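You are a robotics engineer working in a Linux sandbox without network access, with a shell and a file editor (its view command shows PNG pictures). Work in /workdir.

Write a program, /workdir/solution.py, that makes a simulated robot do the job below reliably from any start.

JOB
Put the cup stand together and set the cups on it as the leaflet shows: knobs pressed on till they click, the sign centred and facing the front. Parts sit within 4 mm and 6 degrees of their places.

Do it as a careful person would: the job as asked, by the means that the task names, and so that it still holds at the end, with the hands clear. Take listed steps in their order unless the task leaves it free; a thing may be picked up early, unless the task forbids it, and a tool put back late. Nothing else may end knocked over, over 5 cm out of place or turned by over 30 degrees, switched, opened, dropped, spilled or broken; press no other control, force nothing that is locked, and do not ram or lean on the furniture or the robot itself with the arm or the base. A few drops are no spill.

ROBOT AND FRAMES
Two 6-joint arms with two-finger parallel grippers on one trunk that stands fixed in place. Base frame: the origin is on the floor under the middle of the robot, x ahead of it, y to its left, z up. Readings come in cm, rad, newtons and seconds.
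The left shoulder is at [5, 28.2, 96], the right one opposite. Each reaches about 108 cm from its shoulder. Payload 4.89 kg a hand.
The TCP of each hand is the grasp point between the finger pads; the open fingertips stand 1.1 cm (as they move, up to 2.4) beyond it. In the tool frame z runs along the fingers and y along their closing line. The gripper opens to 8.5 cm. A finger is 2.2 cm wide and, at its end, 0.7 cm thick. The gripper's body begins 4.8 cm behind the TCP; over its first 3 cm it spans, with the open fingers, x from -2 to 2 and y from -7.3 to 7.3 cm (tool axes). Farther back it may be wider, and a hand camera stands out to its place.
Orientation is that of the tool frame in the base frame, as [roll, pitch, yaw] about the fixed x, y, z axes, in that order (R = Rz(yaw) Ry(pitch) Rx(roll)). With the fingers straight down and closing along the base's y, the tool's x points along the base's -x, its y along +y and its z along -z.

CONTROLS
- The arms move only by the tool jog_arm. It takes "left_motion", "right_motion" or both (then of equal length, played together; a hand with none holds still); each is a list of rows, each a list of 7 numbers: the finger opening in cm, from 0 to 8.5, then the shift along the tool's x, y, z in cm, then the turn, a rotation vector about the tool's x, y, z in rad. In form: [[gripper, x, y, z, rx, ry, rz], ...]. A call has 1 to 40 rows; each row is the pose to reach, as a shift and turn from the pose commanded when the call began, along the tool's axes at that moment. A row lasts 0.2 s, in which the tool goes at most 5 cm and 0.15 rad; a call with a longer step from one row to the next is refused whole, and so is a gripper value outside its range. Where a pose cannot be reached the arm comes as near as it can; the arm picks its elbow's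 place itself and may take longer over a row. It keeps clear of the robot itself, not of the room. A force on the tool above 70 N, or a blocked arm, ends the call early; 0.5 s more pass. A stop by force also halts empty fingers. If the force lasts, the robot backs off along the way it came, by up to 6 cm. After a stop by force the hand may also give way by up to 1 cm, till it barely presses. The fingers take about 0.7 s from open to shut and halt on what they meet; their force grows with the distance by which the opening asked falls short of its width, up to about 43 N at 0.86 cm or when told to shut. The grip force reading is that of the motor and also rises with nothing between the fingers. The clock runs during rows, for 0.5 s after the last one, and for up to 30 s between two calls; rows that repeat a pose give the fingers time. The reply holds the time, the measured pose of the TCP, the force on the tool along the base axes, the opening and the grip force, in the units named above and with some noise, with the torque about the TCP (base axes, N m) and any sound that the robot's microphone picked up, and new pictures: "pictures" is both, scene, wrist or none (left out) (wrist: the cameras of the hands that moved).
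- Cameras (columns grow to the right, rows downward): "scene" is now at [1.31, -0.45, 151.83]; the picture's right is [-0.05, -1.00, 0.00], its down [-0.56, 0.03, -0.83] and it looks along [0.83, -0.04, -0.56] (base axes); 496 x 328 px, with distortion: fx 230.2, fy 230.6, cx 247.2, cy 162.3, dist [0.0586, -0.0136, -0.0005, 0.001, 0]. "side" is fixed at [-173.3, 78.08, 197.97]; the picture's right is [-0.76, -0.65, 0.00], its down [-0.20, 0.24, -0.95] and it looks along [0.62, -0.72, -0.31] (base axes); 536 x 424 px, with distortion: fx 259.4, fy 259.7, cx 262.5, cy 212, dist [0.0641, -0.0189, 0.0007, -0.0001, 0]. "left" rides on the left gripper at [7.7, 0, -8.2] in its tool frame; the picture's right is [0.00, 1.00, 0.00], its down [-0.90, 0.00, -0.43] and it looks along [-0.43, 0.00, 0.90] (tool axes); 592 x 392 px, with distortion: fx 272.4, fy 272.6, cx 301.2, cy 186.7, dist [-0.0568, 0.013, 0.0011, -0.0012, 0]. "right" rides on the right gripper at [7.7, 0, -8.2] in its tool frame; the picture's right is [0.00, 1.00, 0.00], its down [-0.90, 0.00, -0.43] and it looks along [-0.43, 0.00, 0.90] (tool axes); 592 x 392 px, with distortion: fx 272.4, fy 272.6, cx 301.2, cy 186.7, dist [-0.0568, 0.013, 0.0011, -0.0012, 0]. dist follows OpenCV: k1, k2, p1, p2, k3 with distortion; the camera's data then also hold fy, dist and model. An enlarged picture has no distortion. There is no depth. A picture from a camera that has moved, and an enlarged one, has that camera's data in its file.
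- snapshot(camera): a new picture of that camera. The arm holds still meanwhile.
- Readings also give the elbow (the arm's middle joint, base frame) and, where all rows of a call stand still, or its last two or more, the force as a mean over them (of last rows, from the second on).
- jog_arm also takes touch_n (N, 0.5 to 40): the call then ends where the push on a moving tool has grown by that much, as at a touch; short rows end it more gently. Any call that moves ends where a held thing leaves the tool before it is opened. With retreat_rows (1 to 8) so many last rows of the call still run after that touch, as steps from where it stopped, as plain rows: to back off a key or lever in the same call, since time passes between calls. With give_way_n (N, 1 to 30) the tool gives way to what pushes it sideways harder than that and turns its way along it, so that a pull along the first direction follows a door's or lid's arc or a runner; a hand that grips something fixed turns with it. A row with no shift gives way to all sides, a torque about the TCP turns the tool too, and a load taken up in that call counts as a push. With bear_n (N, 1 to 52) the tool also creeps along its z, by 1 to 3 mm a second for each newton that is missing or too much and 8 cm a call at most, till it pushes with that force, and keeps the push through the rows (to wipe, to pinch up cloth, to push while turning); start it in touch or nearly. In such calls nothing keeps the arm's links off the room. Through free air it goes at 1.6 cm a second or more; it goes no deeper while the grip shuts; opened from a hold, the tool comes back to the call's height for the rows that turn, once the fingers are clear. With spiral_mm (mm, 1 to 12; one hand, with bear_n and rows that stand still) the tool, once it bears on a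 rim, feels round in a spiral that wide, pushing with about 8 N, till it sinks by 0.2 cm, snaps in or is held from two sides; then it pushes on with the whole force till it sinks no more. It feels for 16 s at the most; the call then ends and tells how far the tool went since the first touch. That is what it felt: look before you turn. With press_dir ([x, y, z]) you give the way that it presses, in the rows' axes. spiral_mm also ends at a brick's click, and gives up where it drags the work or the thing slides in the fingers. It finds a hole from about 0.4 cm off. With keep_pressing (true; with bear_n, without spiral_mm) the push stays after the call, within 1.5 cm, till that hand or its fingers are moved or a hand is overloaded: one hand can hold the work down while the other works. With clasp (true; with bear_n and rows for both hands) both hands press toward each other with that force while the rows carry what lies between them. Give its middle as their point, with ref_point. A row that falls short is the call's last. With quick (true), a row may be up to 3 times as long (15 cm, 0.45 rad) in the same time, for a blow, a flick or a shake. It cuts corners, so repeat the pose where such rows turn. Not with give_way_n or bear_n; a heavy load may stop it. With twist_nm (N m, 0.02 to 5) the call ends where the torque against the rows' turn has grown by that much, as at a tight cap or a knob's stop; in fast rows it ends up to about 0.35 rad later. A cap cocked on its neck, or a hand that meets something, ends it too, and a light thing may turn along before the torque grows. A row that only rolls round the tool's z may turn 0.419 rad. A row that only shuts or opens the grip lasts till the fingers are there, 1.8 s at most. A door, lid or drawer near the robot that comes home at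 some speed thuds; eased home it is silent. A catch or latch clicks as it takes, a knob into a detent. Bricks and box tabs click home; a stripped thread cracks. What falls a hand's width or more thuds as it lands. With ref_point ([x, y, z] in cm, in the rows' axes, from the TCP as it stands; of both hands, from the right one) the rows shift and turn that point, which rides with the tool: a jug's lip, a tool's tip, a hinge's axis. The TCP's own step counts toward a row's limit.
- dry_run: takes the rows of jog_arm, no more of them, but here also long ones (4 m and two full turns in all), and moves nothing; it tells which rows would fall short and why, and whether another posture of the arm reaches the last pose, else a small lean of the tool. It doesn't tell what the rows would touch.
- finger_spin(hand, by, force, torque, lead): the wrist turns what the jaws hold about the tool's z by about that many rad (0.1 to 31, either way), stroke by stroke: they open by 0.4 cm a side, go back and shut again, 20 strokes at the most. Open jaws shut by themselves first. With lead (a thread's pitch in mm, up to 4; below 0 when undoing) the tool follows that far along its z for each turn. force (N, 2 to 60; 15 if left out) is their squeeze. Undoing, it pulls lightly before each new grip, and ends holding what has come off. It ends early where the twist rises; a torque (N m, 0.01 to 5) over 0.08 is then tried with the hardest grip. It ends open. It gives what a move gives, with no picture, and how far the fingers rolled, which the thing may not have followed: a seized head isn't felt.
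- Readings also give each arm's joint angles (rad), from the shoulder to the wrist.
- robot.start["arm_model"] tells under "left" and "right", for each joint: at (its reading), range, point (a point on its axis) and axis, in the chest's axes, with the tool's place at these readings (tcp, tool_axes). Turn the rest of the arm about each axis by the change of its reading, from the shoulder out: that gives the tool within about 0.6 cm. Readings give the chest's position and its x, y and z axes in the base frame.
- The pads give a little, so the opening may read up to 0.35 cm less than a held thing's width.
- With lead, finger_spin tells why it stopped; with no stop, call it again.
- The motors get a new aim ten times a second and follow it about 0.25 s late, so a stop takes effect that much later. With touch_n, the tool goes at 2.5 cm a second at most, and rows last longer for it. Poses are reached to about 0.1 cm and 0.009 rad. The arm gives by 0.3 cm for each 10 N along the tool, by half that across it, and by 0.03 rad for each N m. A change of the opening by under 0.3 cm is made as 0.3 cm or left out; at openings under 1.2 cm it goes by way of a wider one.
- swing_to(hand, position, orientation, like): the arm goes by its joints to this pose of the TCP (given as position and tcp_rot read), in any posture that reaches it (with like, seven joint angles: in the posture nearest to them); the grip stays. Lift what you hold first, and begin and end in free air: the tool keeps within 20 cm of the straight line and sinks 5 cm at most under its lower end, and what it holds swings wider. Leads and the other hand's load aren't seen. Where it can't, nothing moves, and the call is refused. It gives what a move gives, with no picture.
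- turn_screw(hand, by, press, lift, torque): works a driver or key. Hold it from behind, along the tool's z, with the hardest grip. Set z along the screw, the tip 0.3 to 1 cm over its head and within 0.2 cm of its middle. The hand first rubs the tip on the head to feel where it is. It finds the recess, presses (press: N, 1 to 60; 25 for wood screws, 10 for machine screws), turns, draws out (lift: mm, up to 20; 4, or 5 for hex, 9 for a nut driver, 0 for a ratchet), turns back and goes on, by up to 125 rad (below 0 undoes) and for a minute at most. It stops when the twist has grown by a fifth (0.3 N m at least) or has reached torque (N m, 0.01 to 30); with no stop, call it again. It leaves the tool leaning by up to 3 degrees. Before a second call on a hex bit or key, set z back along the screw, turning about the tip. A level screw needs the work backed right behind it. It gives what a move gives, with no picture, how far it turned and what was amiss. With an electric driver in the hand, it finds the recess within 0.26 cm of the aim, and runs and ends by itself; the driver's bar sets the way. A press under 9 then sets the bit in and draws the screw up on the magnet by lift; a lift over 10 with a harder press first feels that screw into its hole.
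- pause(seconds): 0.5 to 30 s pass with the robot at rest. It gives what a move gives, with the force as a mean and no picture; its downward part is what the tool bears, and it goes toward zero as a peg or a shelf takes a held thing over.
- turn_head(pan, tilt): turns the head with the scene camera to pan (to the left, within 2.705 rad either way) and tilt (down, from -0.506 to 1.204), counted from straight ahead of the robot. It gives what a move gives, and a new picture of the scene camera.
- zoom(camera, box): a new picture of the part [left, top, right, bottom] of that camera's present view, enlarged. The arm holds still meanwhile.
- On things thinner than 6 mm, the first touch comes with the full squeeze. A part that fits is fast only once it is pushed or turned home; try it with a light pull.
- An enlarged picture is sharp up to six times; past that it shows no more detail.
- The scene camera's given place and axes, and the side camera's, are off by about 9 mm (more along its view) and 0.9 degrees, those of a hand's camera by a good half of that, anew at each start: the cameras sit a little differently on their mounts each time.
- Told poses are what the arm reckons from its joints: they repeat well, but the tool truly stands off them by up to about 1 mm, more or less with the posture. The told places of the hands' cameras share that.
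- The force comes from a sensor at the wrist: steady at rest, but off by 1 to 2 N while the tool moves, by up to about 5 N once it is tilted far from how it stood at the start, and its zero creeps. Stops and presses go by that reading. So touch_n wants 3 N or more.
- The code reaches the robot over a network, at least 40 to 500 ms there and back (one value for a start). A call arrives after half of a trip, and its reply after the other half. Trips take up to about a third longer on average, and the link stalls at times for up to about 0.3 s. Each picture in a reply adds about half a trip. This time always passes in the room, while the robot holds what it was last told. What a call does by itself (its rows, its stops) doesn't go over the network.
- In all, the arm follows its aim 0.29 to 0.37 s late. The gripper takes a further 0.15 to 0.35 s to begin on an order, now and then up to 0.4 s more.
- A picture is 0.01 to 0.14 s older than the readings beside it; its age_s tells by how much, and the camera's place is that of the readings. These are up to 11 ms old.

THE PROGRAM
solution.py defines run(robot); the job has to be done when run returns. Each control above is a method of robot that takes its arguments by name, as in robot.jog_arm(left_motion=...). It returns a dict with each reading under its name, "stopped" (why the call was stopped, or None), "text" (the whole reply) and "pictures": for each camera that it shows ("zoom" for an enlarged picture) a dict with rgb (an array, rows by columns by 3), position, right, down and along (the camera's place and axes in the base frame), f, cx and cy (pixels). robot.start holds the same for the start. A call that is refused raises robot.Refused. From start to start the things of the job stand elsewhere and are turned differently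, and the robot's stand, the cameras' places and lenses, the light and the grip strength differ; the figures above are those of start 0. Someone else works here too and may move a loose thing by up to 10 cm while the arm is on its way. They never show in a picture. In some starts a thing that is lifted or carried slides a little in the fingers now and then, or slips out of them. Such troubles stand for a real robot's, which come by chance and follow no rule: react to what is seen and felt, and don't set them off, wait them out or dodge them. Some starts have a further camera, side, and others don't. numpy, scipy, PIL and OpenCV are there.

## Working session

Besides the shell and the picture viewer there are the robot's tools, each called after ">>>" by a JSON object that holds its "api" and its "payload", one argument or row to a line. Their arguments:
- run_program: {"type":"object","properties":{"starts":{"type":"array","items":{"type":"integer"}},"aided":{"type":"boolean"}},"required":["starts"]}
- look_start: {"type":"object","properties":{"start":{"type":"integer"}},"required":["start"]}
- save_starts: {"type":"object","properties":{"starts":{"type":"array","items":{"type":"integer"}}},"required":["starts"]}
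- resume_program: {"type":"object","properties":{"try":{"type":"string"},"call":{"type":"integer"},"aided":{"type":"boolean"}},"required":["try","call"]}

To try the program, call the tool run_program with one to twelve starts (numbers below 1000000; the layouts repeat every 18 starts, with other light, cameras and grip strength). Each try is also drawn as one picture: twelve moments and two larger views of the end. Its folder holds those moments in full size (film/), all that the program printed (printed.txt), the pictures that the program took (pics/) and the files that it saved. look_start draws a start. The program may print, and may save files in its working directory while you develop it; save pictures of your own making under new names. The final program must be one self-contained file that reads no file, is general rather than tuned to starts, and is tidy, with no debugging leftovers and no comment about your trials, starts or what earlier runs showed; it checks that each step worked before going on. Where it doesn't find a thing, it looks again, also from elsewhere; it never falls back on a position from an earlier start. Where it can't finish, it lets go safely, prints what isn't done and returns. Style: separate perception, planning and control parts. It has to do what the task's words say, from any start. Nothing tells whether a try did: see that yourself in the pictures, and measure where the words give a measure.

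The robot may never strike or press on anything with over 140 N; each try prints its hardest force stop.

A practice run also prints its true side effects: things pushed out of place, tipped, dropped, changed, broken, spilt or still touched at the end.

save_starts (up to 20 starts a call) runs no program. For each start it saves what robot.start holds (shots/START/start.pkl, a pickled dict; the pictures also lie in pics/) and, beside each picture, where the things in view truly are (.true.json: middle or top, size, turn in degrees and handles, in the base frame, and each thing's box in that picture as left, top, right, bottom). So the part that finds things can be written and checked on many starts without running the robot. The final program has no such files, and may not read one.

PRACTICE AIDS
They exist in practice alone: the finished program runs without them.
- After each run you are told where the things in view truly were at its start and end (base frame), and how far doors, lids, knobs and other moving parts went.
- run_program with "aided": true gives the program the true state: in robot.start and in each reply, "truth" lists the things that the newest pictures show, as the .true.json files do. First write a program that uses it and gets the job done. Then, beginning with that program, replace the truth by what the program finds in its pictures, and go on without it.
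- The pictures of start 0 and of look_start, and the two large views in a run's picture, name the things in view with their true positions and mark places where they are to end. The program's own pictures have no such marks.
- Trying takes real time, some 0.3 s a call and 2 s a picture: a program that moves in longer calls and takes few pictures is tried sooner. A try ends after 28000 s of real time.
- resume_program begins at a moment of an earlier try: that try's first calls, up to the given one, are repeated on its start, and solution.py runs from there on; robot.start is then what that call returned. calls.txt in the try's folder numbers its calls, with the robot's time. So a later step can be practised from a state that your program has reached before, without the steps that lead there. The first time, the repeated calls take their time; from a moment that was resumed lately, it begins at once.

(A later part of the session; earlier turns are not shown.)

```bash
cd /workdir/dev && cat src/a_geometry.py src/g_control.py
```

```text
"""Puts the cup stand together and sets the cups on it.

Lengths are in cm, angles in rad, forces in N.  A pose is a 4 x 4 matrix.
The file has five parts: geometry, perception, planning, control and the job.
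"""
import collections
import contextlib
import copy
import functools
import itertools
import math
from dataclasses import dataclass, field

import cv2
import numpy as np
from scipy.spatial.transform import Rotation

# =============================================================================
# GEOMETRY
# =============================================================================

UP = np.array([0.0, 0.0, 1.0])
QUARTER = math.pi / 2


def pose(position=(0, 0, 0), rotation=None):
    matrix = np.eye(4)
    matrix[:3, 3] = position
    if rotation is not None:
        matrix[:3, :3] = rotation
    return matrix


def turn(vector):
    """The rotation matrix of a rotation vector."""
    return cv2.Rodrigues(np.asarray(vector, float))[0]


def turn_vector(rotation):
    return Rotation.from_matrix(rotation).as_rotvec()


def twist(vector):
    """The pose of a shift and a rotation vector."""
    return pose(vector[:3], turn(vector[3:6]))


def shift(x=0.0, y=0.0, z=0.0):
    return pose((x, y, z))


def upright(x, y, z, yaw=0.0):
    return pose((x, y, z), turn((0, 0, yaw)))


def inverse(matrix):
    return pose(-matrix[:3, :3].T @ matrix[:3, 3], matrix[:3, :3].T)


def rigid(matrix):
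    """The pose without the skew that rounding leaves."""
    u, _, v = np.linalg.svd(matrix[:3, :3])
    return pose(matrix[:3, 3], u @ v)


def apply(matrix, points):
    return np.asarray(points, float) @ matrix[:3, :3].T + matrix[:3, 3]


def about(pivot, motion):
    """The motion, given in the pivot's frame, in the frame of the room."""
    return pivot @ motion @ inverse(pivot)


def yaw_of(matrix):
    return math.atan2(matrix[1, 0], matrix[0, 0])


def lean_of(matrix):
    return math.acos(np.clip(matrix[2, 2], -1, 1))


def wrap(angle, period=2 * math.pi):
    return (angle + period / 2) % period - period / 2


def norm(vector):
    return float(np.linalg.norm(vector))


def unit(vectors):
    vectors = np.asarray(vectors, float)
    return vectors / np.maximum(np.linalg.norm(vectors, axis=-1, keepdims=True), 1e-9)


def apart(a, b):
    """The distance between two poses, seen from above."""
    return norm(a[:2, 3] - b[:2, 3])


@dataclass
class Solid:
    """A union of boxes: the poses of their middles and their half sizes."""
    poses: np.ndarray
    halves: np.ndarray

    @staticmethod
    def of(*spans):
        """From the x, y and z ranges of each box."""
        spans = np.array(spans, float).reshape(-1, 3, 2)
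        poses = np.tile(np.eye(4), (len(spans), 1, 1))
        poses[:, :3, 3] = spans.mean(2)
        return Solid(poses, np.abs(spans[..., 1] - spans[..., 0]) / 2)

    @staticmethod
    def round(radius, low, high):
        """An eight-sided stand-in for an upright cylinder."""
        bar = Solid.of(((-radius, radius), (-0.414 * radius, 0.414 * radius), (low, high)))
        return Solid.union(bar.moved(upright(0, 0, 0, k * math.pi / 4)) for k in range(4))

    @staticmethod
    def union(solids):
        solids = [Solid.of(), *solids]
        return Solid(np.concatenate([s.poses for s in solids]), np.concatenate([s.halves for s in solids]))

    def __add__(self, other):
        return Solid.union((self, other))

    def moved(self, matrix):
        return Solid(matrix @ self.poses, self.halves)

    def grown(self, margin):
        return Solid(self.poses, self.halves + margin)

    def corners(self):
        signs = np.array(list(itertools.product((-1, 1), repeat=3)))
        arms = np.einsum("nij,nkj->nki", self.poses[:, :3, :3], signs * self.halves[:, None])
        return (arms + self.poses[:, None, :3, 3]).reshape(-1, 3)

    def contains(self, points):
        local = (points - self.poses[:, None, :3, 3]) @ self.poses[:, :3, :3]
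        return (np.abs(local) <= self.halves[:, None]).all(-1).any(0)

    def hides(self, eye, points):
        """For each point, whether a box lies between it and the eye."""
        start = np.einsum("ni,nij->nj", eye - self.poses[:, :3, 3], self.poses[:, :3, :3])[:, None]
        ray = (points - eye) @ self.poses[:, :3, :3]
        ray = np.where(np.abs(ray) < 1e-9, 1e-9, ray)
        a, b = (-self.halves[:, None] - start) / ray, (self.halves[:, None] - start) / ray
        enter, leave = np.minimum(a, b).max(-1), np.maximum(a, b).min(-1)
        return ((enter < leave) & (enter < 1) & (leave > 0)).any(0)

    def gap(self, other, enough=5.0):
        """The clearance from another solid, below zero where they overlap."""
        def extent(solid):
            return np.einsum("nij,nj->ni", np.abs(solid.poses[:, :3, :3]), solid.halves)

        offset = other.poses[None, :, :3, 3] - self.poses[:, None, :3, 3]
        i, j = np.nonzero((np.abs(offset) - extent(self)[:, None] - extent(other)[None]).max(-1) < enough)
        if not len(i):
            return enough
        a, b = self.poses[i, :3, :3], other.poses[j, :3, :3]
        a_rows, b_rows = a.transpose(0, 2, 1), b.transpose(0, 2, 1)
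        axes = unit(np.hstack([a_rows, b_rows, np.cross(a_rows[:, :, None], b_rows[:, None]).reshape(-1, 9, 3)]))
        split = (np.abs(axes @ offset[i, j, :, None]) - np.abs(axes @ a) @ self.halves[i, :, None]
                 - np.abs(axes @ b) @ other.halves[j, :, None])[..., 0]
        split[np.linalg.norm(axes, axis=2) < 0.5] = -np.inf
        return min(enough, float(split.max(1).min()))


# An edge sample is one row: its middle, half of its extent, the normals of the
# two faces that meet there, a vector to its outer side, the tone of that side
# (1 lighter, -1 darker, 0 either) and its weight.
MID, EXTENT, FACE_A, FACE_B, OUTWARD = (slice(k, k + 3) for k in range(0, 15, 3))
TONE, WEIGHT = 15, 16


def edge(a, b, face_a, face_b, outward=None, tone=0, weight=1.0, step=0.8):
    a, b = np.array(a, float), np.array(b, float)
    length = norm(b - a)
    count = max(1, round(length / step))
    trim = min(0.12 / length, 0.2)
    rows = np.zeros((count, 17))
    rows[:, MID] = a + (trim + (np.arange(count)[:, None] + 0.5) / count * (1 - 2 * trim)) * (b - a)
    rows[:, EXTENT] = (b - a) * (1 - 2 * trim) / count * 0.45
    rows[:, FACE_A], rows[:, FACE_B] = face_a, face_b
    rows[:, OUTWARD] = unit(np.add(face_a, face_b) if outward is None else outward)
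    rows[:, TONE], rows[:, WEIGHT] = tone, weight
    return rows


def prism_edges(outline, axis, low, high, tone=0, step=0.8, bevel=0.0):
    """Edges of an anticlockwise outline that is drawn out along a coordinate axis."""
    def lift(point, height):
        return np.roll([height, *point], axis)

    rows = []
    outline = np.array(outline, float)
    ways = unit(np.roll(outline, -1, 0) - outline)
    faces = [lift((way[1], -way[0]), 0) for way in ways]
    for k, (a, b) in enumerate(zip(outline, np.roll(outline, -1, 0))):
        for height, sign in ((low, -1), (high, 1)):
            rows.append(edge(lift(a, height), lift(b, height), faces[k], lift((0, 0), sign), None, tone, 1, step))
        if ways[k - 1, 0] * ways[k, 1] > ways[k - 1, 1] * ways[k, 0]:
            rows.append(edge(lift(a, low), lift(a, high), faces[k - 1], faces[k], None, tone, 1, step))
    rows = np.vstack(rows)
    rows[:, MID] -= bevel * rows[:, OUTWARD]
    return rows


def box_edges(x, y, z, **options):
    return prism_edges([(x[0], y[0]), (x[1], y[0]), (x[1], y[1]), (x[0], y[1])], 2, *z, **options)


def stress_ends(rows, axis):
    """Splits the samples across a long part in three, as they alone tell where it is lengthwise."""
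    across = rows[:, EXTENT][:, axis] == 0
    thirds = np.repeat(rows[across], 3, 0)
    thirds[:, MID] += np.tile((-0.8, 0, 0.8), across.sum())[:, None] * thirds[:, EXTENT]
    thirds[:, EXTENT] /= 2
    return np.vstack([rows[~across], thirds])


def hollow_edges(x, y, z, weight=1.0, step=0.8):
    """The rim of a dark rectangular hollow in an upward face."""
    corners = np.array([(x[0], y[0], z), (x[1], y[0], z), (x[1], y[1], z), (x[0], y[1], z)], float)
    return np.vstack([edge(a, b, UP, UP, np.cross(b - a, UP), 1, weight, step)
                      for a, b in zip(corners, np.roll(corners, -1, 0))])


def ring_edges(centre, radius, wall=0, cap=1, tone=0, weight=1.0, count=20):
    """A level circle: on a flat face, or where a cap meets a wall that faces outward."""
    angles = (np.arange(count) + 0.5) * 2 * math.pi / count
    out = np.stack([np.cos(angles), np.sin(angles), 0 * angles], 1)
    rows = np.zeros((count, 17))
    rows[:, MID] = np.array(centre) + radius * out
    rows[:, EXTENT] = np.cross(UP, out) * radius * 2 / count
    rows[:, FACE_A] = cap * UP
    rows[:, FACE_B] = out if wall else cap * UP
    rows[:, OUTWARD], rows[:, TONE], rows[:, WEIGHT] = out, tone, weight
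    return rows


def lathe_edges(centre, profile, eye, tone=0, weight=1.0, count=24):
    """The outline, seen from the eye, of a body turned from (radius, height) pairs; hollow stretches are left out."""
    angles = np.arange(48) * 2 * math.pi / 48
    circle = np.stack([np.cos(angles), np.sin(angles), 0 * angles], 1)
    points = np.vstack([np.array(centre) + radius * circle + height * UP for radius, height in profile])
    along = unit(points.mean(0) - eye)
    across = unit(np.cross(along, (0.3, 0.5, 0.1)))
    frame = np.array([across, np.cross(along, across), along])
    seen = (points - eye) @ frame.T
    flat = seen[:, :2] / seen[:, 2:] * 1000
    order = cv2.convexHull(flat.astype(np.float32), returnPoints=False)[:, 0]
    order = np.append(order, order[0])
    way = np.append(0, np.cumsum(np.linalg.norm(np.diff(flat[order], axis=0), axis=1)))

    def at(offset):
        marks = (np.arange(count) + 0.5 + offset) / count * way[-1]
        return np.stack([np.interp(marks, way, points[order, k]) for k in range(3)], 1)

    rows = np.zeros((count, 17))
    rows[:, MID], rows[:, EXTENT] = at(0), (at(0.3) - at(-0.3)) / 2
    rows[:, FACE_A] = rows[:, FACE_B] = -along
    outward = unit(np.cross(rows[:, EXTENT], rows[:, MID] - eye))
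    rows[:, OUTWARD] = outward * np.sign((outward * (rows[:, MID] - points.mean(0))).sum(1))[:, None]
    rows[:, TONE], rows[:, WEIGHT] = tone, weight
    x, y, z = (rows[:, MID] - centre).T
    radii, heights = np.transpose(profile)
    return rows[np.hypot(x, y) < np.interp(z, heights, radii) + 0.04]


def moved_edges(rows, matrix):
    rows = rows.copy()
    rows[:, :TONE] = (rows[:, :TONE].reshape(-1, 3) @ matrix[:3, :3].T).reshape(-1, TONE)
    rows[:, MID] += matrix[:3, 3]
    return rows


@dataclass(eq=False)
class Shape:
    """A part's form in its own frame, whose origin is the middle of its underside."""
    name: str
    solid: Solid
    edges: np.ndarray = field(default_factory=lambda: np.zeros((0, 17)))
    lathes: list = field(default_factory=list)
    screen: Solid = None
    symmetry: int = 1

    def __post_init__(self):
        self.screen = self.screen or self.solid.grown(-0.06)
        self.corners = self.solid.corners()

    def outline(self, place, eye):
        """The edge samples that show from the eye while the part is at that place."""
        eye = apply(inverse(place), eye)
        rows = np.vstack([self.edges] + [lathe_edges(c, profile, eye, *rest) for c, profile, *rest in self.lathes])
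        sight = unit(eye - rows[:, MID])
        a, b = (rows[:, FACE_A] * sight).sum(1), (rows[:, FACE_B] * sight).sum(1)
        crease = (a > 0) & (b > 0) & ((rows[:, FACE_A] * rows[:, FACE_B]).sum(1) < 0.9)
        keep = (np.maximum(a, b) > 0) & ~(crease & (np.minimum(a, b) < 0.25))
        rows[crease, TONE] = 0
        rows[crease, WEIGHT] *= 0.3
        return moved_edges(rows[keep & ~self.screen.hides(eye, rows[:, MID])], place)


@dataclass(eq=False)
class Thing:
    shape: Shape
    pose: np.ndarray
    colour: str = ""

    @property
    def name(self):
        return f"{self.colour} {self.shape.name}".strip()

    def solid(self):
        return self.shape.solid.moved(self.pose)

    def corners(self):
        return apply(self.pose, self.shape.corners)

    def middle(self):
        corners = self.shape.corners
        return apply(self.pose, (corners.min(0) + corners.max(0)) / 2)

    def is_fallen(self):
        return lean_of(self.pose) > 0.4

    def moved(self, motion):
        return Thing(self.shape, motion @ self.pose, self.colour)


# =============================================================================
# CONTROL
# =============================================================================

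TOUCH = 5.0
CREEP = 0.12
STILL = np.zeros(6)


class Setback(Exception):
    """A step did not work; it may be tried again after a new look."""


class Hand:
    """One arm with its gripper and its camera."""

    def __init__(self, robot, side):
        self.robot, self.side, self.arm = robot, side, Arm(side)
        self.lens = robot.start["pictures"][side]
        self.grip = WIDE
        self.mount, self.table_tint = np.eye(4), None
        self.load = self.hold = self.transfer = None
        self.sounds = ""
        self.read(robot.start)

    def read(self, reply):
        rotation = Rotation.from_euler("xyz", reply[f"{self.side}_tcp_rot"]).as_matrix()
        self.pose = pose(reply[f"{self.side}_position"], rotation)
        self.opening = reply[f"{self.side}_opening"]
        self.force, self.torque = (np.array(reply[f"{self.side}_wrist_{name}"]) for name in ("force", "torque"))
        self.stopped = reply.get("stopped")
        self.sounds += reply.get("heard") or ""
        if self.load:
            self.load.pose = self.pose @ self.hold

    def holds(self):
        """Whether the fingers stand as far apart as the part is wide.  They close further on a knob that creeps up."""
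        give = 0.125 if self.transfer.thing.shape is KNOB else 0.4
        return -give < self.opening - self.transfer.grip.width < 0.2

    def pads(self):
        """The pose at which the pads touch what they hold."""
        return self.pose @ shift(z=fingertip(self.opening) - 0.6)

    def body(self):
        """The gripper and what it holds, in the tool's frame."""
        if self.load:
            return gripper(self.opening) + self.load.shape.solid.moved(self.hold)
        return gripper(self.opening) + fingers(self.grip)

    def jog(self, rows, **options):
        rows = [[float(self.grip), *map(float, row)] for row in rows]
        try:
            self.read(self.robot.jog_arm(**{f"{self.side}_motion": rows}, pictures="none", **options))
        except self.robot.Refused as refusal:
            raise Setback(f"a move was refused: {refusal}") from refusal
        return not self.stopped

    def follow(self, poses, **options):
        """Goes through the poses, one to a row.  False if something stopped it."""
        poses = list(poses) + [poses[-1]] * (not options)
        while poses:
            rows = []
            while poses and len(rows) < 40 and (not rows or norm(rows[-1][3:]) < 2.4):
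                step = inverse(self.pose) @ poses.pop(0)
                rows.append(np.append(step[:3, 3], turn_vector(step[:3, :3])))
            if not self.jog(rows, **options):
                return False
        return True

    def move(self, goal, step=2.0, **options):
        """Goes straight to the pose, so far in each row."""
        return self.follow(self.arm.glide(self.pose, goal, step), **options)

    def rise(self, height, step=1.0):
        return self.move(shift(z=height) @ self.pose, step)

    def settle(self, goal):
        """Goes to a pose near by, and makes up for what the foot of the load then lacks."""
        for _ in range(3):
            self.move(goal, 0.3)
            if apart(self.pose @ self.hold, goal @ self.hold) < 0.035:
                break

    def sink(self, depth):
        """Goes straight down so far.  False if it met something first."""
        return depth < 0.05 or self.move(shift(z=-depth) @ self.pose, CREEP, touch_n=TOUCH)

    def creep(self, depth):
        """The same in small steps, to stop at a push that is too light to turn the load between the pads."""
        force, torque = self.force, self.torque
        for _ in range(round(depth / CREEP)):
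            self.rise(-CREEP)
            if self.force[2] - force[2] > 4 or abs((self.torque - torque) @ self.pose[:3, 1]) > 0.22:
                return False
        return True

    def set_fingers(self, opening):
        self.grip = opening
        self.jog([STILL])

    def press(self, force, seconds=0.4, **options):
        """Bears straight down with that force."""
        down = [float(value) for value in -self.pose[2, :3]]
        self.jog([STILL] * round(seconds / 0.2), bear_n=force, press_dir=down, **options)

    def picture(self, points=None):
        """A new picture from this hand's camera, enlarged around the points if there are any."""
        box = None if points is None else zoom_box(self.lens, self.pose @ CAMERA, points)
        if box:
            data = self.robot.zoom(camera=self.side, box=box)["pictures"]["zoom"]
        else:
            data = self.robot.snapshot(camera=self.side)["pictures"][self.side]
        return Picture(data, self)
```

```bash
cd /workdir/dev && cat off.py /tmp/rs.py; cat /tmp/k5.py; cat wrap.py; cat drop.py; cat mk.sh show.sh sub.py; ls /workdir /workdir/tries 2>/dev/null | tail -30
```

```text
"""offline helpers"""
import sys, glob, pickle, time, types
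from PIL import Image
SRC=''.join(open(f).read() for f in sorted(glob.glob('/workdir/dev/src/*.py')))
exec(compile(SRC,'/tmp/all.py','exec')); open('/tmp/all.py','w').write(SRC)
np.set_printoptions(precision=2,suppress=True,linewidth=200)
def load_log(path):
    D=pickle.load(open(path,'rb')); hands={s:types.SimpleNamespace(side=s,mount=np.eye(4)) for s in('left','right')}
    pics=[]
    for d in D['log']:
        p=Picture(d['data'],hands[d['side']],fingers(d['opening']).grown(.3).moved(d['pose'])); p.tag=d['tag']; p.tool=d['pose']; pics.append(p)
    return D['truth'],hands,pics
def true_things(truth,z=73):
    out=[]
    for t in truth:
        for key,sh in (('stand base',BASE),('stepped',SIDE),('post',POST),('shelf',SHELF),('sipping cup',CUP),('cup sign',SIGN),('black knob',KNOB)):
            if key in t['name']:
                out.append(Thing(sh,upright(*t['centre'][:2],t['foot_top_z'][0],math.radians(t['yaw'])),t['name'].split()[0] if sh is CUP else ''))
    return out
def overlay(p,things,others=(),k=1.5):
    im=(255*np.clip(p.rgb*(110/p.rgb.mean())/255,0,1)**.8).astype(np.uint8); im=cv2.resize(im,None,fx=k,fy=k,interpolation=cv2.INTER_CUBIC)
    if things:
        r=visible_edges(things,others,p,p.pose[:3,3])
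        for u in p.pixels(r[:,MID]) if len(r) else []: cv2.circle(im,tuple(np.round(((u+.5)*k-.5)*16).astype(int)),20,(0,255,0),-1,cv2.LINE_AA,4)
    return im
def sheet(ims,cols,path='/tmp/s.png',w=None):
    w=w or ims[0].shape[1]; h=int(ims[0].shape[0]*w/ims[0].shape[1])
    ims=[cv2.resize(i,(w,h),interpolation=cv2.INTER_AREA) for i in ims]
    while len(ims)%cols: ims.append(ims[0]*0)
    Image.fromarray(np.vstack([np.hstack(ims[i:i+cols]) for i in range(0,len(ims),cols)])).save(path)
def six(T): return np.r_[T[:3,3],np.degrees(turn_vector(T[:3,:3]))]
def load_scenes():
    out={}; names={s.name:s for s in (BASE,SIDE,SHELF,KNOB,POST,SIGN,CUP,RACK,HOLDER)}
    for k,(table,leaf,things) in pickle.load(open('/workdir/dev/scenes.pkl','rb')).items():
        sc=Scene(73.); sc.bare=GRID[...,1]<46; sc.table=table; sc.leaflet=Thing(LEAFLET,leaf); sc.things=[Thing(names[n],P.copy(),c) for n,P,c in things]; sc.base=sc.things[0]; sc.centre=sc.base.pose[:2,3].copy()
        for t in sc.things:
            if t.shape is SIGN and t.pose[0,1]<0: t.pose=t.pose@upright(0,0,0,math.pi)
        out[k]=sc
    return out
ARMS=[types.SimpleNamespace(side=s,arm=Arm(s)) for s in('left','right')]
import json
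NAMES={s.name:s for s in (BASE,SIDE,SHELF,KNOB,POST,SIGN,CUP,RACK,HOLDER)}
def load_pic(path,mount,opening,side='left',tint=None):
    d=json.load(open(path[:-4]+'.json')); d['rgb']=np.asarray(Image.open(path).convert('RGB'))
    tool=rigid(pose(d['position'],np.array([d['right'],d['down'],d['along']]).T))@inverse(CAMERA)
    h=types.SimpleNamespace(side=side,mount=mount,table_tint=tint,pose=tool,opening=opening)
    p=Picture(d,h); p.tool=tool; return p
def load_state(path):
    D=pickle.load(open(path,'rb')); sc=Scene(D['height']); sc.table=D['table']; sc.centre=D['centre']; sc.bare=D.get('bare',np.ones(GRID.shape[:2],bool)); sc.leaflet=Thing(LEAFLET,D['leaflet'])
    sc.things=[Thing(NAMES[n],rigid(P),c) for n,P,c in D['things']]; sc.base=sc.things[D['base']]
    for s,k in zip(sc.seats,D['parts']): s.part=None if k is None else sc.things[k]
    sc.last_seen=D.get('last_seen',{})
    return sc,D['hands']
def load_survey(run):
    hands={s:types.SimpleNamespace(side=s,mount=np.eye(4),table_tint=None) for s in('left','right')}; out=[]
    fs=[f for f in sorted(glob.glob(f'/workdir/runs/{run}/pics/*.png')) if '/000_' not in f]
    for f,side in zip(fs,'llrrllllrrrr'):
        p=load_pic(f,None,8.5); p.hand=hands['left' if side=='l' else 'right']; out.append(p)
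    return hands,out
import re,functools
@functools.cache
def pic_files(run):
    calls=[int(l.split()[0]) for l in open(f'/workdir/runs/{run}/calls.txt') if l.split()[-1] in('zoom','snapshot')]
    fs=[f for f in sorted(glob.glob(f'/workdir/runs/{run}/pics/*.png'),key=lambda f:int(f.split('/')[-1].split('_')[0])) if '/000_' not in f]
    return dict(zip(calls,fs))
def state_before(run,call):
    fs=[f for f in glob.glob(f'/workdir/runs/{run}/state_*.pkl') if int(f.split('_')[-1][:-4])<=call]
    return load_state(max(fs,key=lambda f:int(f.split('_')[-1][:-4])))
def pic_at(run,call):
    """the picture of that call, with the hand that moved last"""
    for l in open(f'/workdir/runs/{run}/dev.log'):
        m=re.match(r' #(\d+) t\d+ (.) n.* op ([\d.]+)',l)
        if m and int(m.group(1))<call: s,op=m.group(2),float(m.group(3))
    sc,hands=state_before(run,max(call,70)); k=int(s=='r')
    p=load_pic(pic_files(run)[call],hands[k][0],op,['left','right'][k],hands[k][1]); p.opening=op; return p
def held_cases(shape,runs):
    out=[]
    for run in runs:
        first=False
        for l in open(f'/workdir/runs/{run}/dev.log'):
            m=re.match(r'BRING (.*?) (left|right) cost \S+ grip \[(.*?)\] tilt (\S+)',l)
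            if m:
                name=m.group(1); pos=np.array(m.group(3).split(),float); first=name.endswith(shape.name)
                if first: g=min(grips(shape),key=lambda g:norm(g.pose[:3,3]-pos)+abs(math.acos(min(1,-g.pose[2,2]))-float(m.group(4)))); tilt=float(m.group(4))*np.sign(g.pose[0,2]+1e-9)
            m=re.match(r'  f\d+_held\w+ #(\d+)',l)
            if m and first: out.append((run,int(m.group(1)),name,g,tilt)); first=False
    return out
RUNS16=[f'016_start{k}' for k in (114,115,118,119,121,122,124)]
exec(open('/workdir/dev/off.py').read())
def resurvey(run):
    hands,pics=load_survey(run); sc0,H=load_state(min(glob.glob(f'/workdir/runs/{run}/state_*.pkl'),key=lambda f:int(f.split('_')[-1][:-4])))
    for s,h in zip(('left','right'),H): hands[s].mount,hands[s].table_tint=h[0],h[1]
    sc=Scene(sc0.height); sc.table=sc0.table; sc.centre=sc0.centre; sc.base=sc0.base; sc.leaflet=sc0.leaflet; sc.things=[sc.base]
    return sc,Survey(pics[:4],sc.height),sc0
exec(open('/tmp/rs.py').read())
for run in ['023_start162','023_start161','023_start163','023_start165','021_start144']:
    sc,sv,sc0=resurvey(run)
    g=[Thing(HOLDER,np.eye(4))]+[Thing(*e) for e in PACKED[HOLDER]]
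    print(run,list(footprint_kernels(g,14)))
    for score,P in sv.candidates(g,sc.open_area(),3):
        m=fit([t.moved(P) for t in g],sv.pictures,ON_TABLE,1.0,sv.known); print('  ',round(score,2),P[:2,3],round(math.degrees(yaw_of(P))),round(m.support,2),round(m.seen))
sc,_=state_before('023_start158',386)
th=[t for t in sc.things if t.shape is KNOB and t.is_fallen()][0]
print(th.middle(),th.pose[:3,2])
for t in sc.others(th):
    if t.solid().gap(th.solid(),9)<8: print(t.name,t.middle(),round(t.solid().gap(th.solid(),9),1))
obst=sc.obstacles(th)
for yaw in np.arange(0,6.28,.2618):
    row=[]
    for tilt in (-.9,-.6,-.3,0,.3,.6,.9):
        z=.25+1.1*math.cos(tilt)+1.1*abs(math.sin(tilt)); P=hand_pose((*th.middle()[:2],sc.height+z),yaw,tilt)@shift(z=1.1-fingertip(1.8))
        row.append(min(float(strain(h.arm,P,3))+tightness(h.arm,P,gripper(3.5),obst,3) for h in ARMS))
    print(round(math.degrees(yaw)),np.array(row).round(1))


# ======== DEV ========
import os, time, pickle, traceback, sys
from PIL import Image
np.set_printoptions(precision=2, suppress=True, linewidth=200)
_LOG = open("dev.log", "w"); _N = [0, 0]; _JOB = []; _Q = [False]
def _log(*a): print(*a, file=_LOG, flush=True)
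def _six(T): return np.r_[T[:3, 3], np.degrees(turn_vector(T[:3, :3]))]
class _Robot:
    def __init__(s, r): s._r = r; s.start = r.start; s.Refused = r.Refused
    def __getattr__(s, k):
        f = getattr(s._r, k)
        def g(*a, **kw):
            r = f(*a, **kw); _N[0] += 1
            if k == "jog_arm":
                side = "left" if "left_motion" in kw else "right"; m = kw[side + "_motion"]
                o = {a: b for a, b in kw.items() if "motion" not in a and a not in ("pictures", "press_dir")}
                extra = {a: b for a, b in r.items() if not a.startswith(("left_", "right_", "chest", "head")) and a not in ("t", "text", "pictures", "stopped", "truth") and "joints allow" not in a and "stopped in" not in a}
                _log(f" {'~' if _Q[0] else '#'}{_N[0]} t{r['t']:.0f} {side[0]} n{len(m)} g{m[-1][0]:.1f}", o or "", "->", np.array(r[side + "_position"]), "op", r[side + "_opening"], "F", r[side + "_wrist_force"], "T", r[side + "_wrist_torque"], (r["stopped"] or "").split("; the commanded")[0].replace("the force on the tool changed by as much as was asked", "TOUCH"), extra or "")
            elif k not in ("zoom", "snapshot"): _log(f" #{_N[0]} {k}", kw, r.get("stopped"))
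            return r
        return g
def _overlay(p, things, others):
    im = (255 * np.clip(p.rgb * (110 / p.rgb.mean()) / 255, 0, 1) ** .8).astype(np.uint8); k = 900 / im.shape[1]
    im = cv2.resize(im, None, fx=k, fy=k, interpolation=cv2.INTER_CUBIC)
    r = visible_edges(things, others, p, p.pose[:3, 3])
    for u in p.pixels(r[:, MID]) if len(r) else []:
        cv2.circle(im, tuple(int(v) for v in np.round(((u + .5) * k - .5) * 16)), 24, (0, 255, 0), -1, cv2.LINE_AA, 4)
    return im
def _dump(things): return [(t.shape.name, t.pose.copy(), t.colour) for t in things]
_track, _fit, _last = track, fit, [None]
def fit(*a, **k):
    _last[0] = _fit(*a, **k); return _last[0]
def track(scene, things, pictures, spread, slack, pivot=None, guesses=()):
    before = things[0].pose.copy(); P = before if pivot is None else pivot.copy()
    ok = _track(scene, things, pictures, spread, slack, pivot, guesses); m = _last[0]; _N[1] += 1
    if guesses and ok: m = _fit(things, pictures, (.01,) * 3 + (.001,) * 3, .1, scene.others(*things))
    name = f"f{_N[1]:03d}_{things[0].shape.name.replace(' ', '')}"
    _log(f"  {name} #{_N[0]} sup {m.support:.2f}/{m.weakest:.2f} n {m.seen:.0f} d", _six(inverse(P) @ (things[0].pose @ inverse(before) if ok else m.motion) @ P), "OK" if ok else "BAD")
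    shown = things if ok else [t.moved(m.motion) for t in things]
    Image.fromarray(_overlay(pictures[-1], shown, scene.others(*things))).save(name + ".jpg", quality=80)
    return ok
_tl = track_load
def track_load(scene, thing, pictures, pads):
    before = thing.pose.copy(); ok = _tl(scene, thing, pictures, pads); _N[1] += 1
    m = _fit([thing], pictures, (.01,) * 3 + (.001,) * 3, .1, scene.others(thing), pads)
    name = f"f{_N[1]:03d}_held{thing.shape.name}"
    _log(f"  {name} #{_N[0]} sup {m.support:.2f}/{m.weakest:.2f} n {m.seen:.0f} d", _six(inverse(pads) @ thing.pose @ inverse(before) @ pads), "OK" if ok else "BAD")
    Image.fromarray(_overlay(pictures[-1], [thing], scene.others(thing))).save(name + ".jpg", quality=80)
    return ok
_lower = Job.lower
def _low(self, hand, home, depth):
    _Q[0] = True; a = hand.pose @ hand.hold; n = _N[0]
    try: h = _lower(self, hand, home, depth)
    finally: _Q[0] = False
    b = home @ hand.hold
    _log(f"  peck #{n}-{_N[0]} at", (a[:3, 3] - b[:3, 3]) @ self.scene.base.pose[:3, :3], f"h {h:.2f} end", ((hand.pose @ hand.hold)[:3, 3] - b[:3, 3]) @ self.scene.base.pose[:3, :3], "F", hand.force, f"Ty {hand.torque @ hand.pose[:3, 1]:.2f}", "T" if hand.stopped else "")
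    return h
Job.lower = _low
def _trace(name):
    f = getattr(Job, name)
    def g(self, *a, **k):
        d = []
        for x in a:
            if isinstance(x, Transfer): d.append(f"{x.thing.name} {x.hand.side} cost {x.cost:.1f} grip {x.grip.pose[:3, 3]} tilt {math.acos(min(1, -x.grip.pose[2, 2])):.2f}")
            if isinstance(x, Seat): d.append(f"{x.name} {x.pose[:3, 3]}")
            if isinstance(x, np.ndarray) and x.shape == (4, 4): d.append(str(x[:3, 3]))
        _log(name.upper(), *d)
        if name == "search" and self.scene.last_seen: _save(self)
        if name == "insert": home = self.aim(*a); place = self.scene.place_of(a[1]); hold = a[0].hold.copy(); n0 = _N[0]
        try:
            r = f(self, *a, **k)
            if name == "insert": _log("  SEATED", a[1].shape.name, a[0].side, r, _N[0] - n0, (a[0].pose[:3, 3] - home[:3, 3]) @ place[:3, :3], "toolx", (home[:3, 0] @ place[:3, :3]))
            if name == "insert" and not r: _SET.append(f"#{_N[0]} retry {a[1].name}")
        except Setback as e:
            if not hasattr(e, "told"):
                e.told = 1; _log("SETBACK", e); _SET.append(f"#{_N[0]} {e}"[:100])
                if len([s for s in _SET if "retry" not in s]) > _MAXSET: raise RuntimeError("too many setbacks")
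            raise
        if name in ("fill", "survey", "look_again"): _save(self)
        if name in ("survey", "look_again"): _log("  things", len(self.scene.things), "missing", sorted({s.name for s in self.scene.seats if missing(self.scene, s)}), "empty", sum(not s.part for s in self.scene.seats))
        if name == "survey": _log("  base", _six(self.scene.base.pose), [_six(h.mount) for h in self.hands])
        if name == "fill" and a[0].shape in (POST, SIGN): _log("  misfit", np.array(misfit(a[0].part, self.scene.place_of(a[0]))) * (1, 57.3) if a[0].part else None)
        return r
    setattr(Job, name, g)
_SET = []
def _save(job):
    sc = job.scene
    pickle.dump(dict(table=sc.table, bare=sc.bare, height=sc.height, centre=sc.centre, leaflet=sc.leaflet and sc.leaflet.pose, things=_dump(sc.things), last_seen=sc.last_seen,
                     parts=[sc.things.index(s.part) if s.part else None for s in sc.seats], base=sc.things.index(sc.base),
                     hands=[(h.mount, h.table_tint, h.lens, h.grip) for h in job.hands], n=_N[0]), open(f"state_{_N[0]}.pkl", "wb"))
def _restore(job, path):
    D = pickle.load(open(path, "rb")); sc = job.scene = Scene(D["height"]); sc.table = D["table"]; sc.centre = D["centre"]; sc.bare = D["bare"]
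    names = {s.name: s for s in (BASE, SIDE, SHELF, KNOB, POST, SIGN, CUP, RACK, HOLDER)}
    sc.leaflet = Thing(LEAFLET, D["leaflet"]); sc.things = [Thing(names[n], rigid(P), c) for n, P, c in D["things"]]; sc.base = sc.things[D["base"]]
    for s, k in zip(sc.seats, D["parts"]): s.part = None if k is None else sc.things[k]
    for h, (m, t, l, g) in zip(job.hands, D["hands"]): h.mount, h.table_tint, h.lens, h.grip = m, t, l, g
    _N[0] = D["n"]
_RESUME = None; _MAXSET = 6
for _n in ("survey", "take", "lift", "set_aside", "place_base", "fill", "line_up", "insert", "put_down", "lay_down", "bring", "search", "sits_well", "look_again", "find_strays", "look_from_higher", "hand_over"):
    if hasattr(Job, _n): _trace(_n)
_init = Job.__init__
def _new(self, robot):
    if _RESUME: robot.start = dict(robot.start, pictures={"left": None, "right": None})
    _init(self, robot); _JOB.append(self)
    if _RESUME: _restore(self, _RESUME)
Job.__init__ = _new
_run = run
def run(robot):
    t0 = time.time()
    try: _run(_Robot(robot))
    except Exception:
        _log(traceback.format_exc()); print(traceback.format_exc()[-150:])
    sc = _JOB[0].scene
    print("calls", _N[0], "real", round(time.time() - t0), "setbacks", _SET)
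    if sc and sc.things: pickle.dump((sc.table, sc.leaflet and sc.leaflet.pose, _dump(sc.things), [h.mount for h in _JOB[0].hands]), open("scene.pkl", "wb"))
_ident = identify
def identify(scene, thing, pictures):
    a = _six(thing.pose); r = _ident(scene, thing, pictures); _log("  identify", thing.name, a, "->", _six(thing.pose), r); return r
_face = face_shows
def face_shows(*a):
    r = _face(*a); _log("  face", r); return r
_gone = is_gone
def is_gone(scene, thing, pictures):
    r = _gone(scene, thing, pictures); _log("  gone?", thing.name, thing.pose[:3, 3], f"{_last[0].support:.2f} {_last[0].seen:.0f}", r); return r

# ---- practice only: let parts go on the way, to rehearse the recovery; knobs and cups are left out ----
_MAXSET = 12
_rng = np.random.default_rng(); _DROPS = []
_empty = Scene.empty_seats
Scene.empty_seats = lambda self: [s for s in _empty(self) if s.shape in _WANT]
_KINDS = [[SIDE, SHELF], [POST, SIGN], [POST, SIGN]]
_pick = _KINDS[_rng.integers(len(_KINDS))]
_WANT = (SIDE, SHELF, POST, SIGN) if POST in _pick else (SIDE, SHELF)
_DROPS = {SIDE: [_rng.integers(2)], SHELF: [_rng.integers(2), 2 + _rng.integers(2)], POST: [_rng.integers(2)], SIGN: [0]}
_count = collections.Counter(); _armed = [None]
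_bring = Job.bring
def _br(self, transfer, seat):
    sh = transfer.thing.shape
    _armed[0] = transfer.thing if sh in _pick and _count[sh] in _DROPS[sh] else None; _count[sh] += 1
    return _bring(self, transfer, seat)
Job.bring = _br
_follow = Hand.follow
def _fo(self, poses, **o):
    poses = list(poses)
    if self.load and self.load is _armed[0] and len(poses) > 8:
        _armed[0] = None; k = int(len(poses) * _rng.uniform(.1, .95)) + 1
        _follow(self, poses[:k], **o); _log("DROP", self.load.name, _six(self.load.pose)); _SET.append(f"#{_N[0]} retry DROP {self.load.name}")
        self.set_fingers(self.opening + .6); self.jog([STILL] * 3); self.set_fingers(0); self.stopped = "dropped"
        return False
    return _follow(self, poses, **o)
Hand.follow = _fo
#!/bin/bash
cd /workdir
if [ "$1" = final ]; then cat dev/src/*.py > solution.py; else cat dev/src/*.py dev/wrap.py $1 > solution.py; fi
python -m py_compile solution.py && python -m pyflakes solution.py 2>/dev/null | grep -v "imported but\|redefinition" | head; wc -l solution.py
#!/bin/bash
# show.sh run from to : log lines between call numbers, without plain moves unless 4th arg
python - "$@" <<'PY'
import sys,re
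r,a,b=sys.argv[1],int(sys.argv[2]),int(sys.argv[3]); n=0
for l in open(f'/workdir/runs/{r}/dev.log'):
    m=re.match(r' #(\d+)',l) or re.match(r'  f\d+_\w+ #(\d+)',l)
    if m: n=int(m.group(1))
    if a<=n<=b:
        if len(sys.argv)<5 and (l.startswith(" ~") or re.match(r' #\d+ t\d+ . n\d+ g[\d.]+  -> .*\] +$',l.rstrip('\n')) or l.startswith(('LIFT','LET_GO','  misfit [0. 0.]')) or (l.startswith('  gone?') and 'False' in l)): continue
        print(re.sub(' +',' ',l.rstrip())[:170])
PY
def sub(p,*pairs):
    p='/workdir/dev/'+p; s=open(p).read()
    for a,b in pairs:
        assert s.count(a)>=1,(p,a)
        s=s.replace(a,b)
    open(p,'w').write(s)
def between(p,a,b,new):
    p='/workdir/dev/'+p; s=open(p).read(); i=s.index(a); j=s.index(b,i) if b else len(s)
    open(p,'w').write(s[:i]+new+s[j:])
/workdir:
__pycache__
dev
pics
runs
shots
solution.py
start0
```

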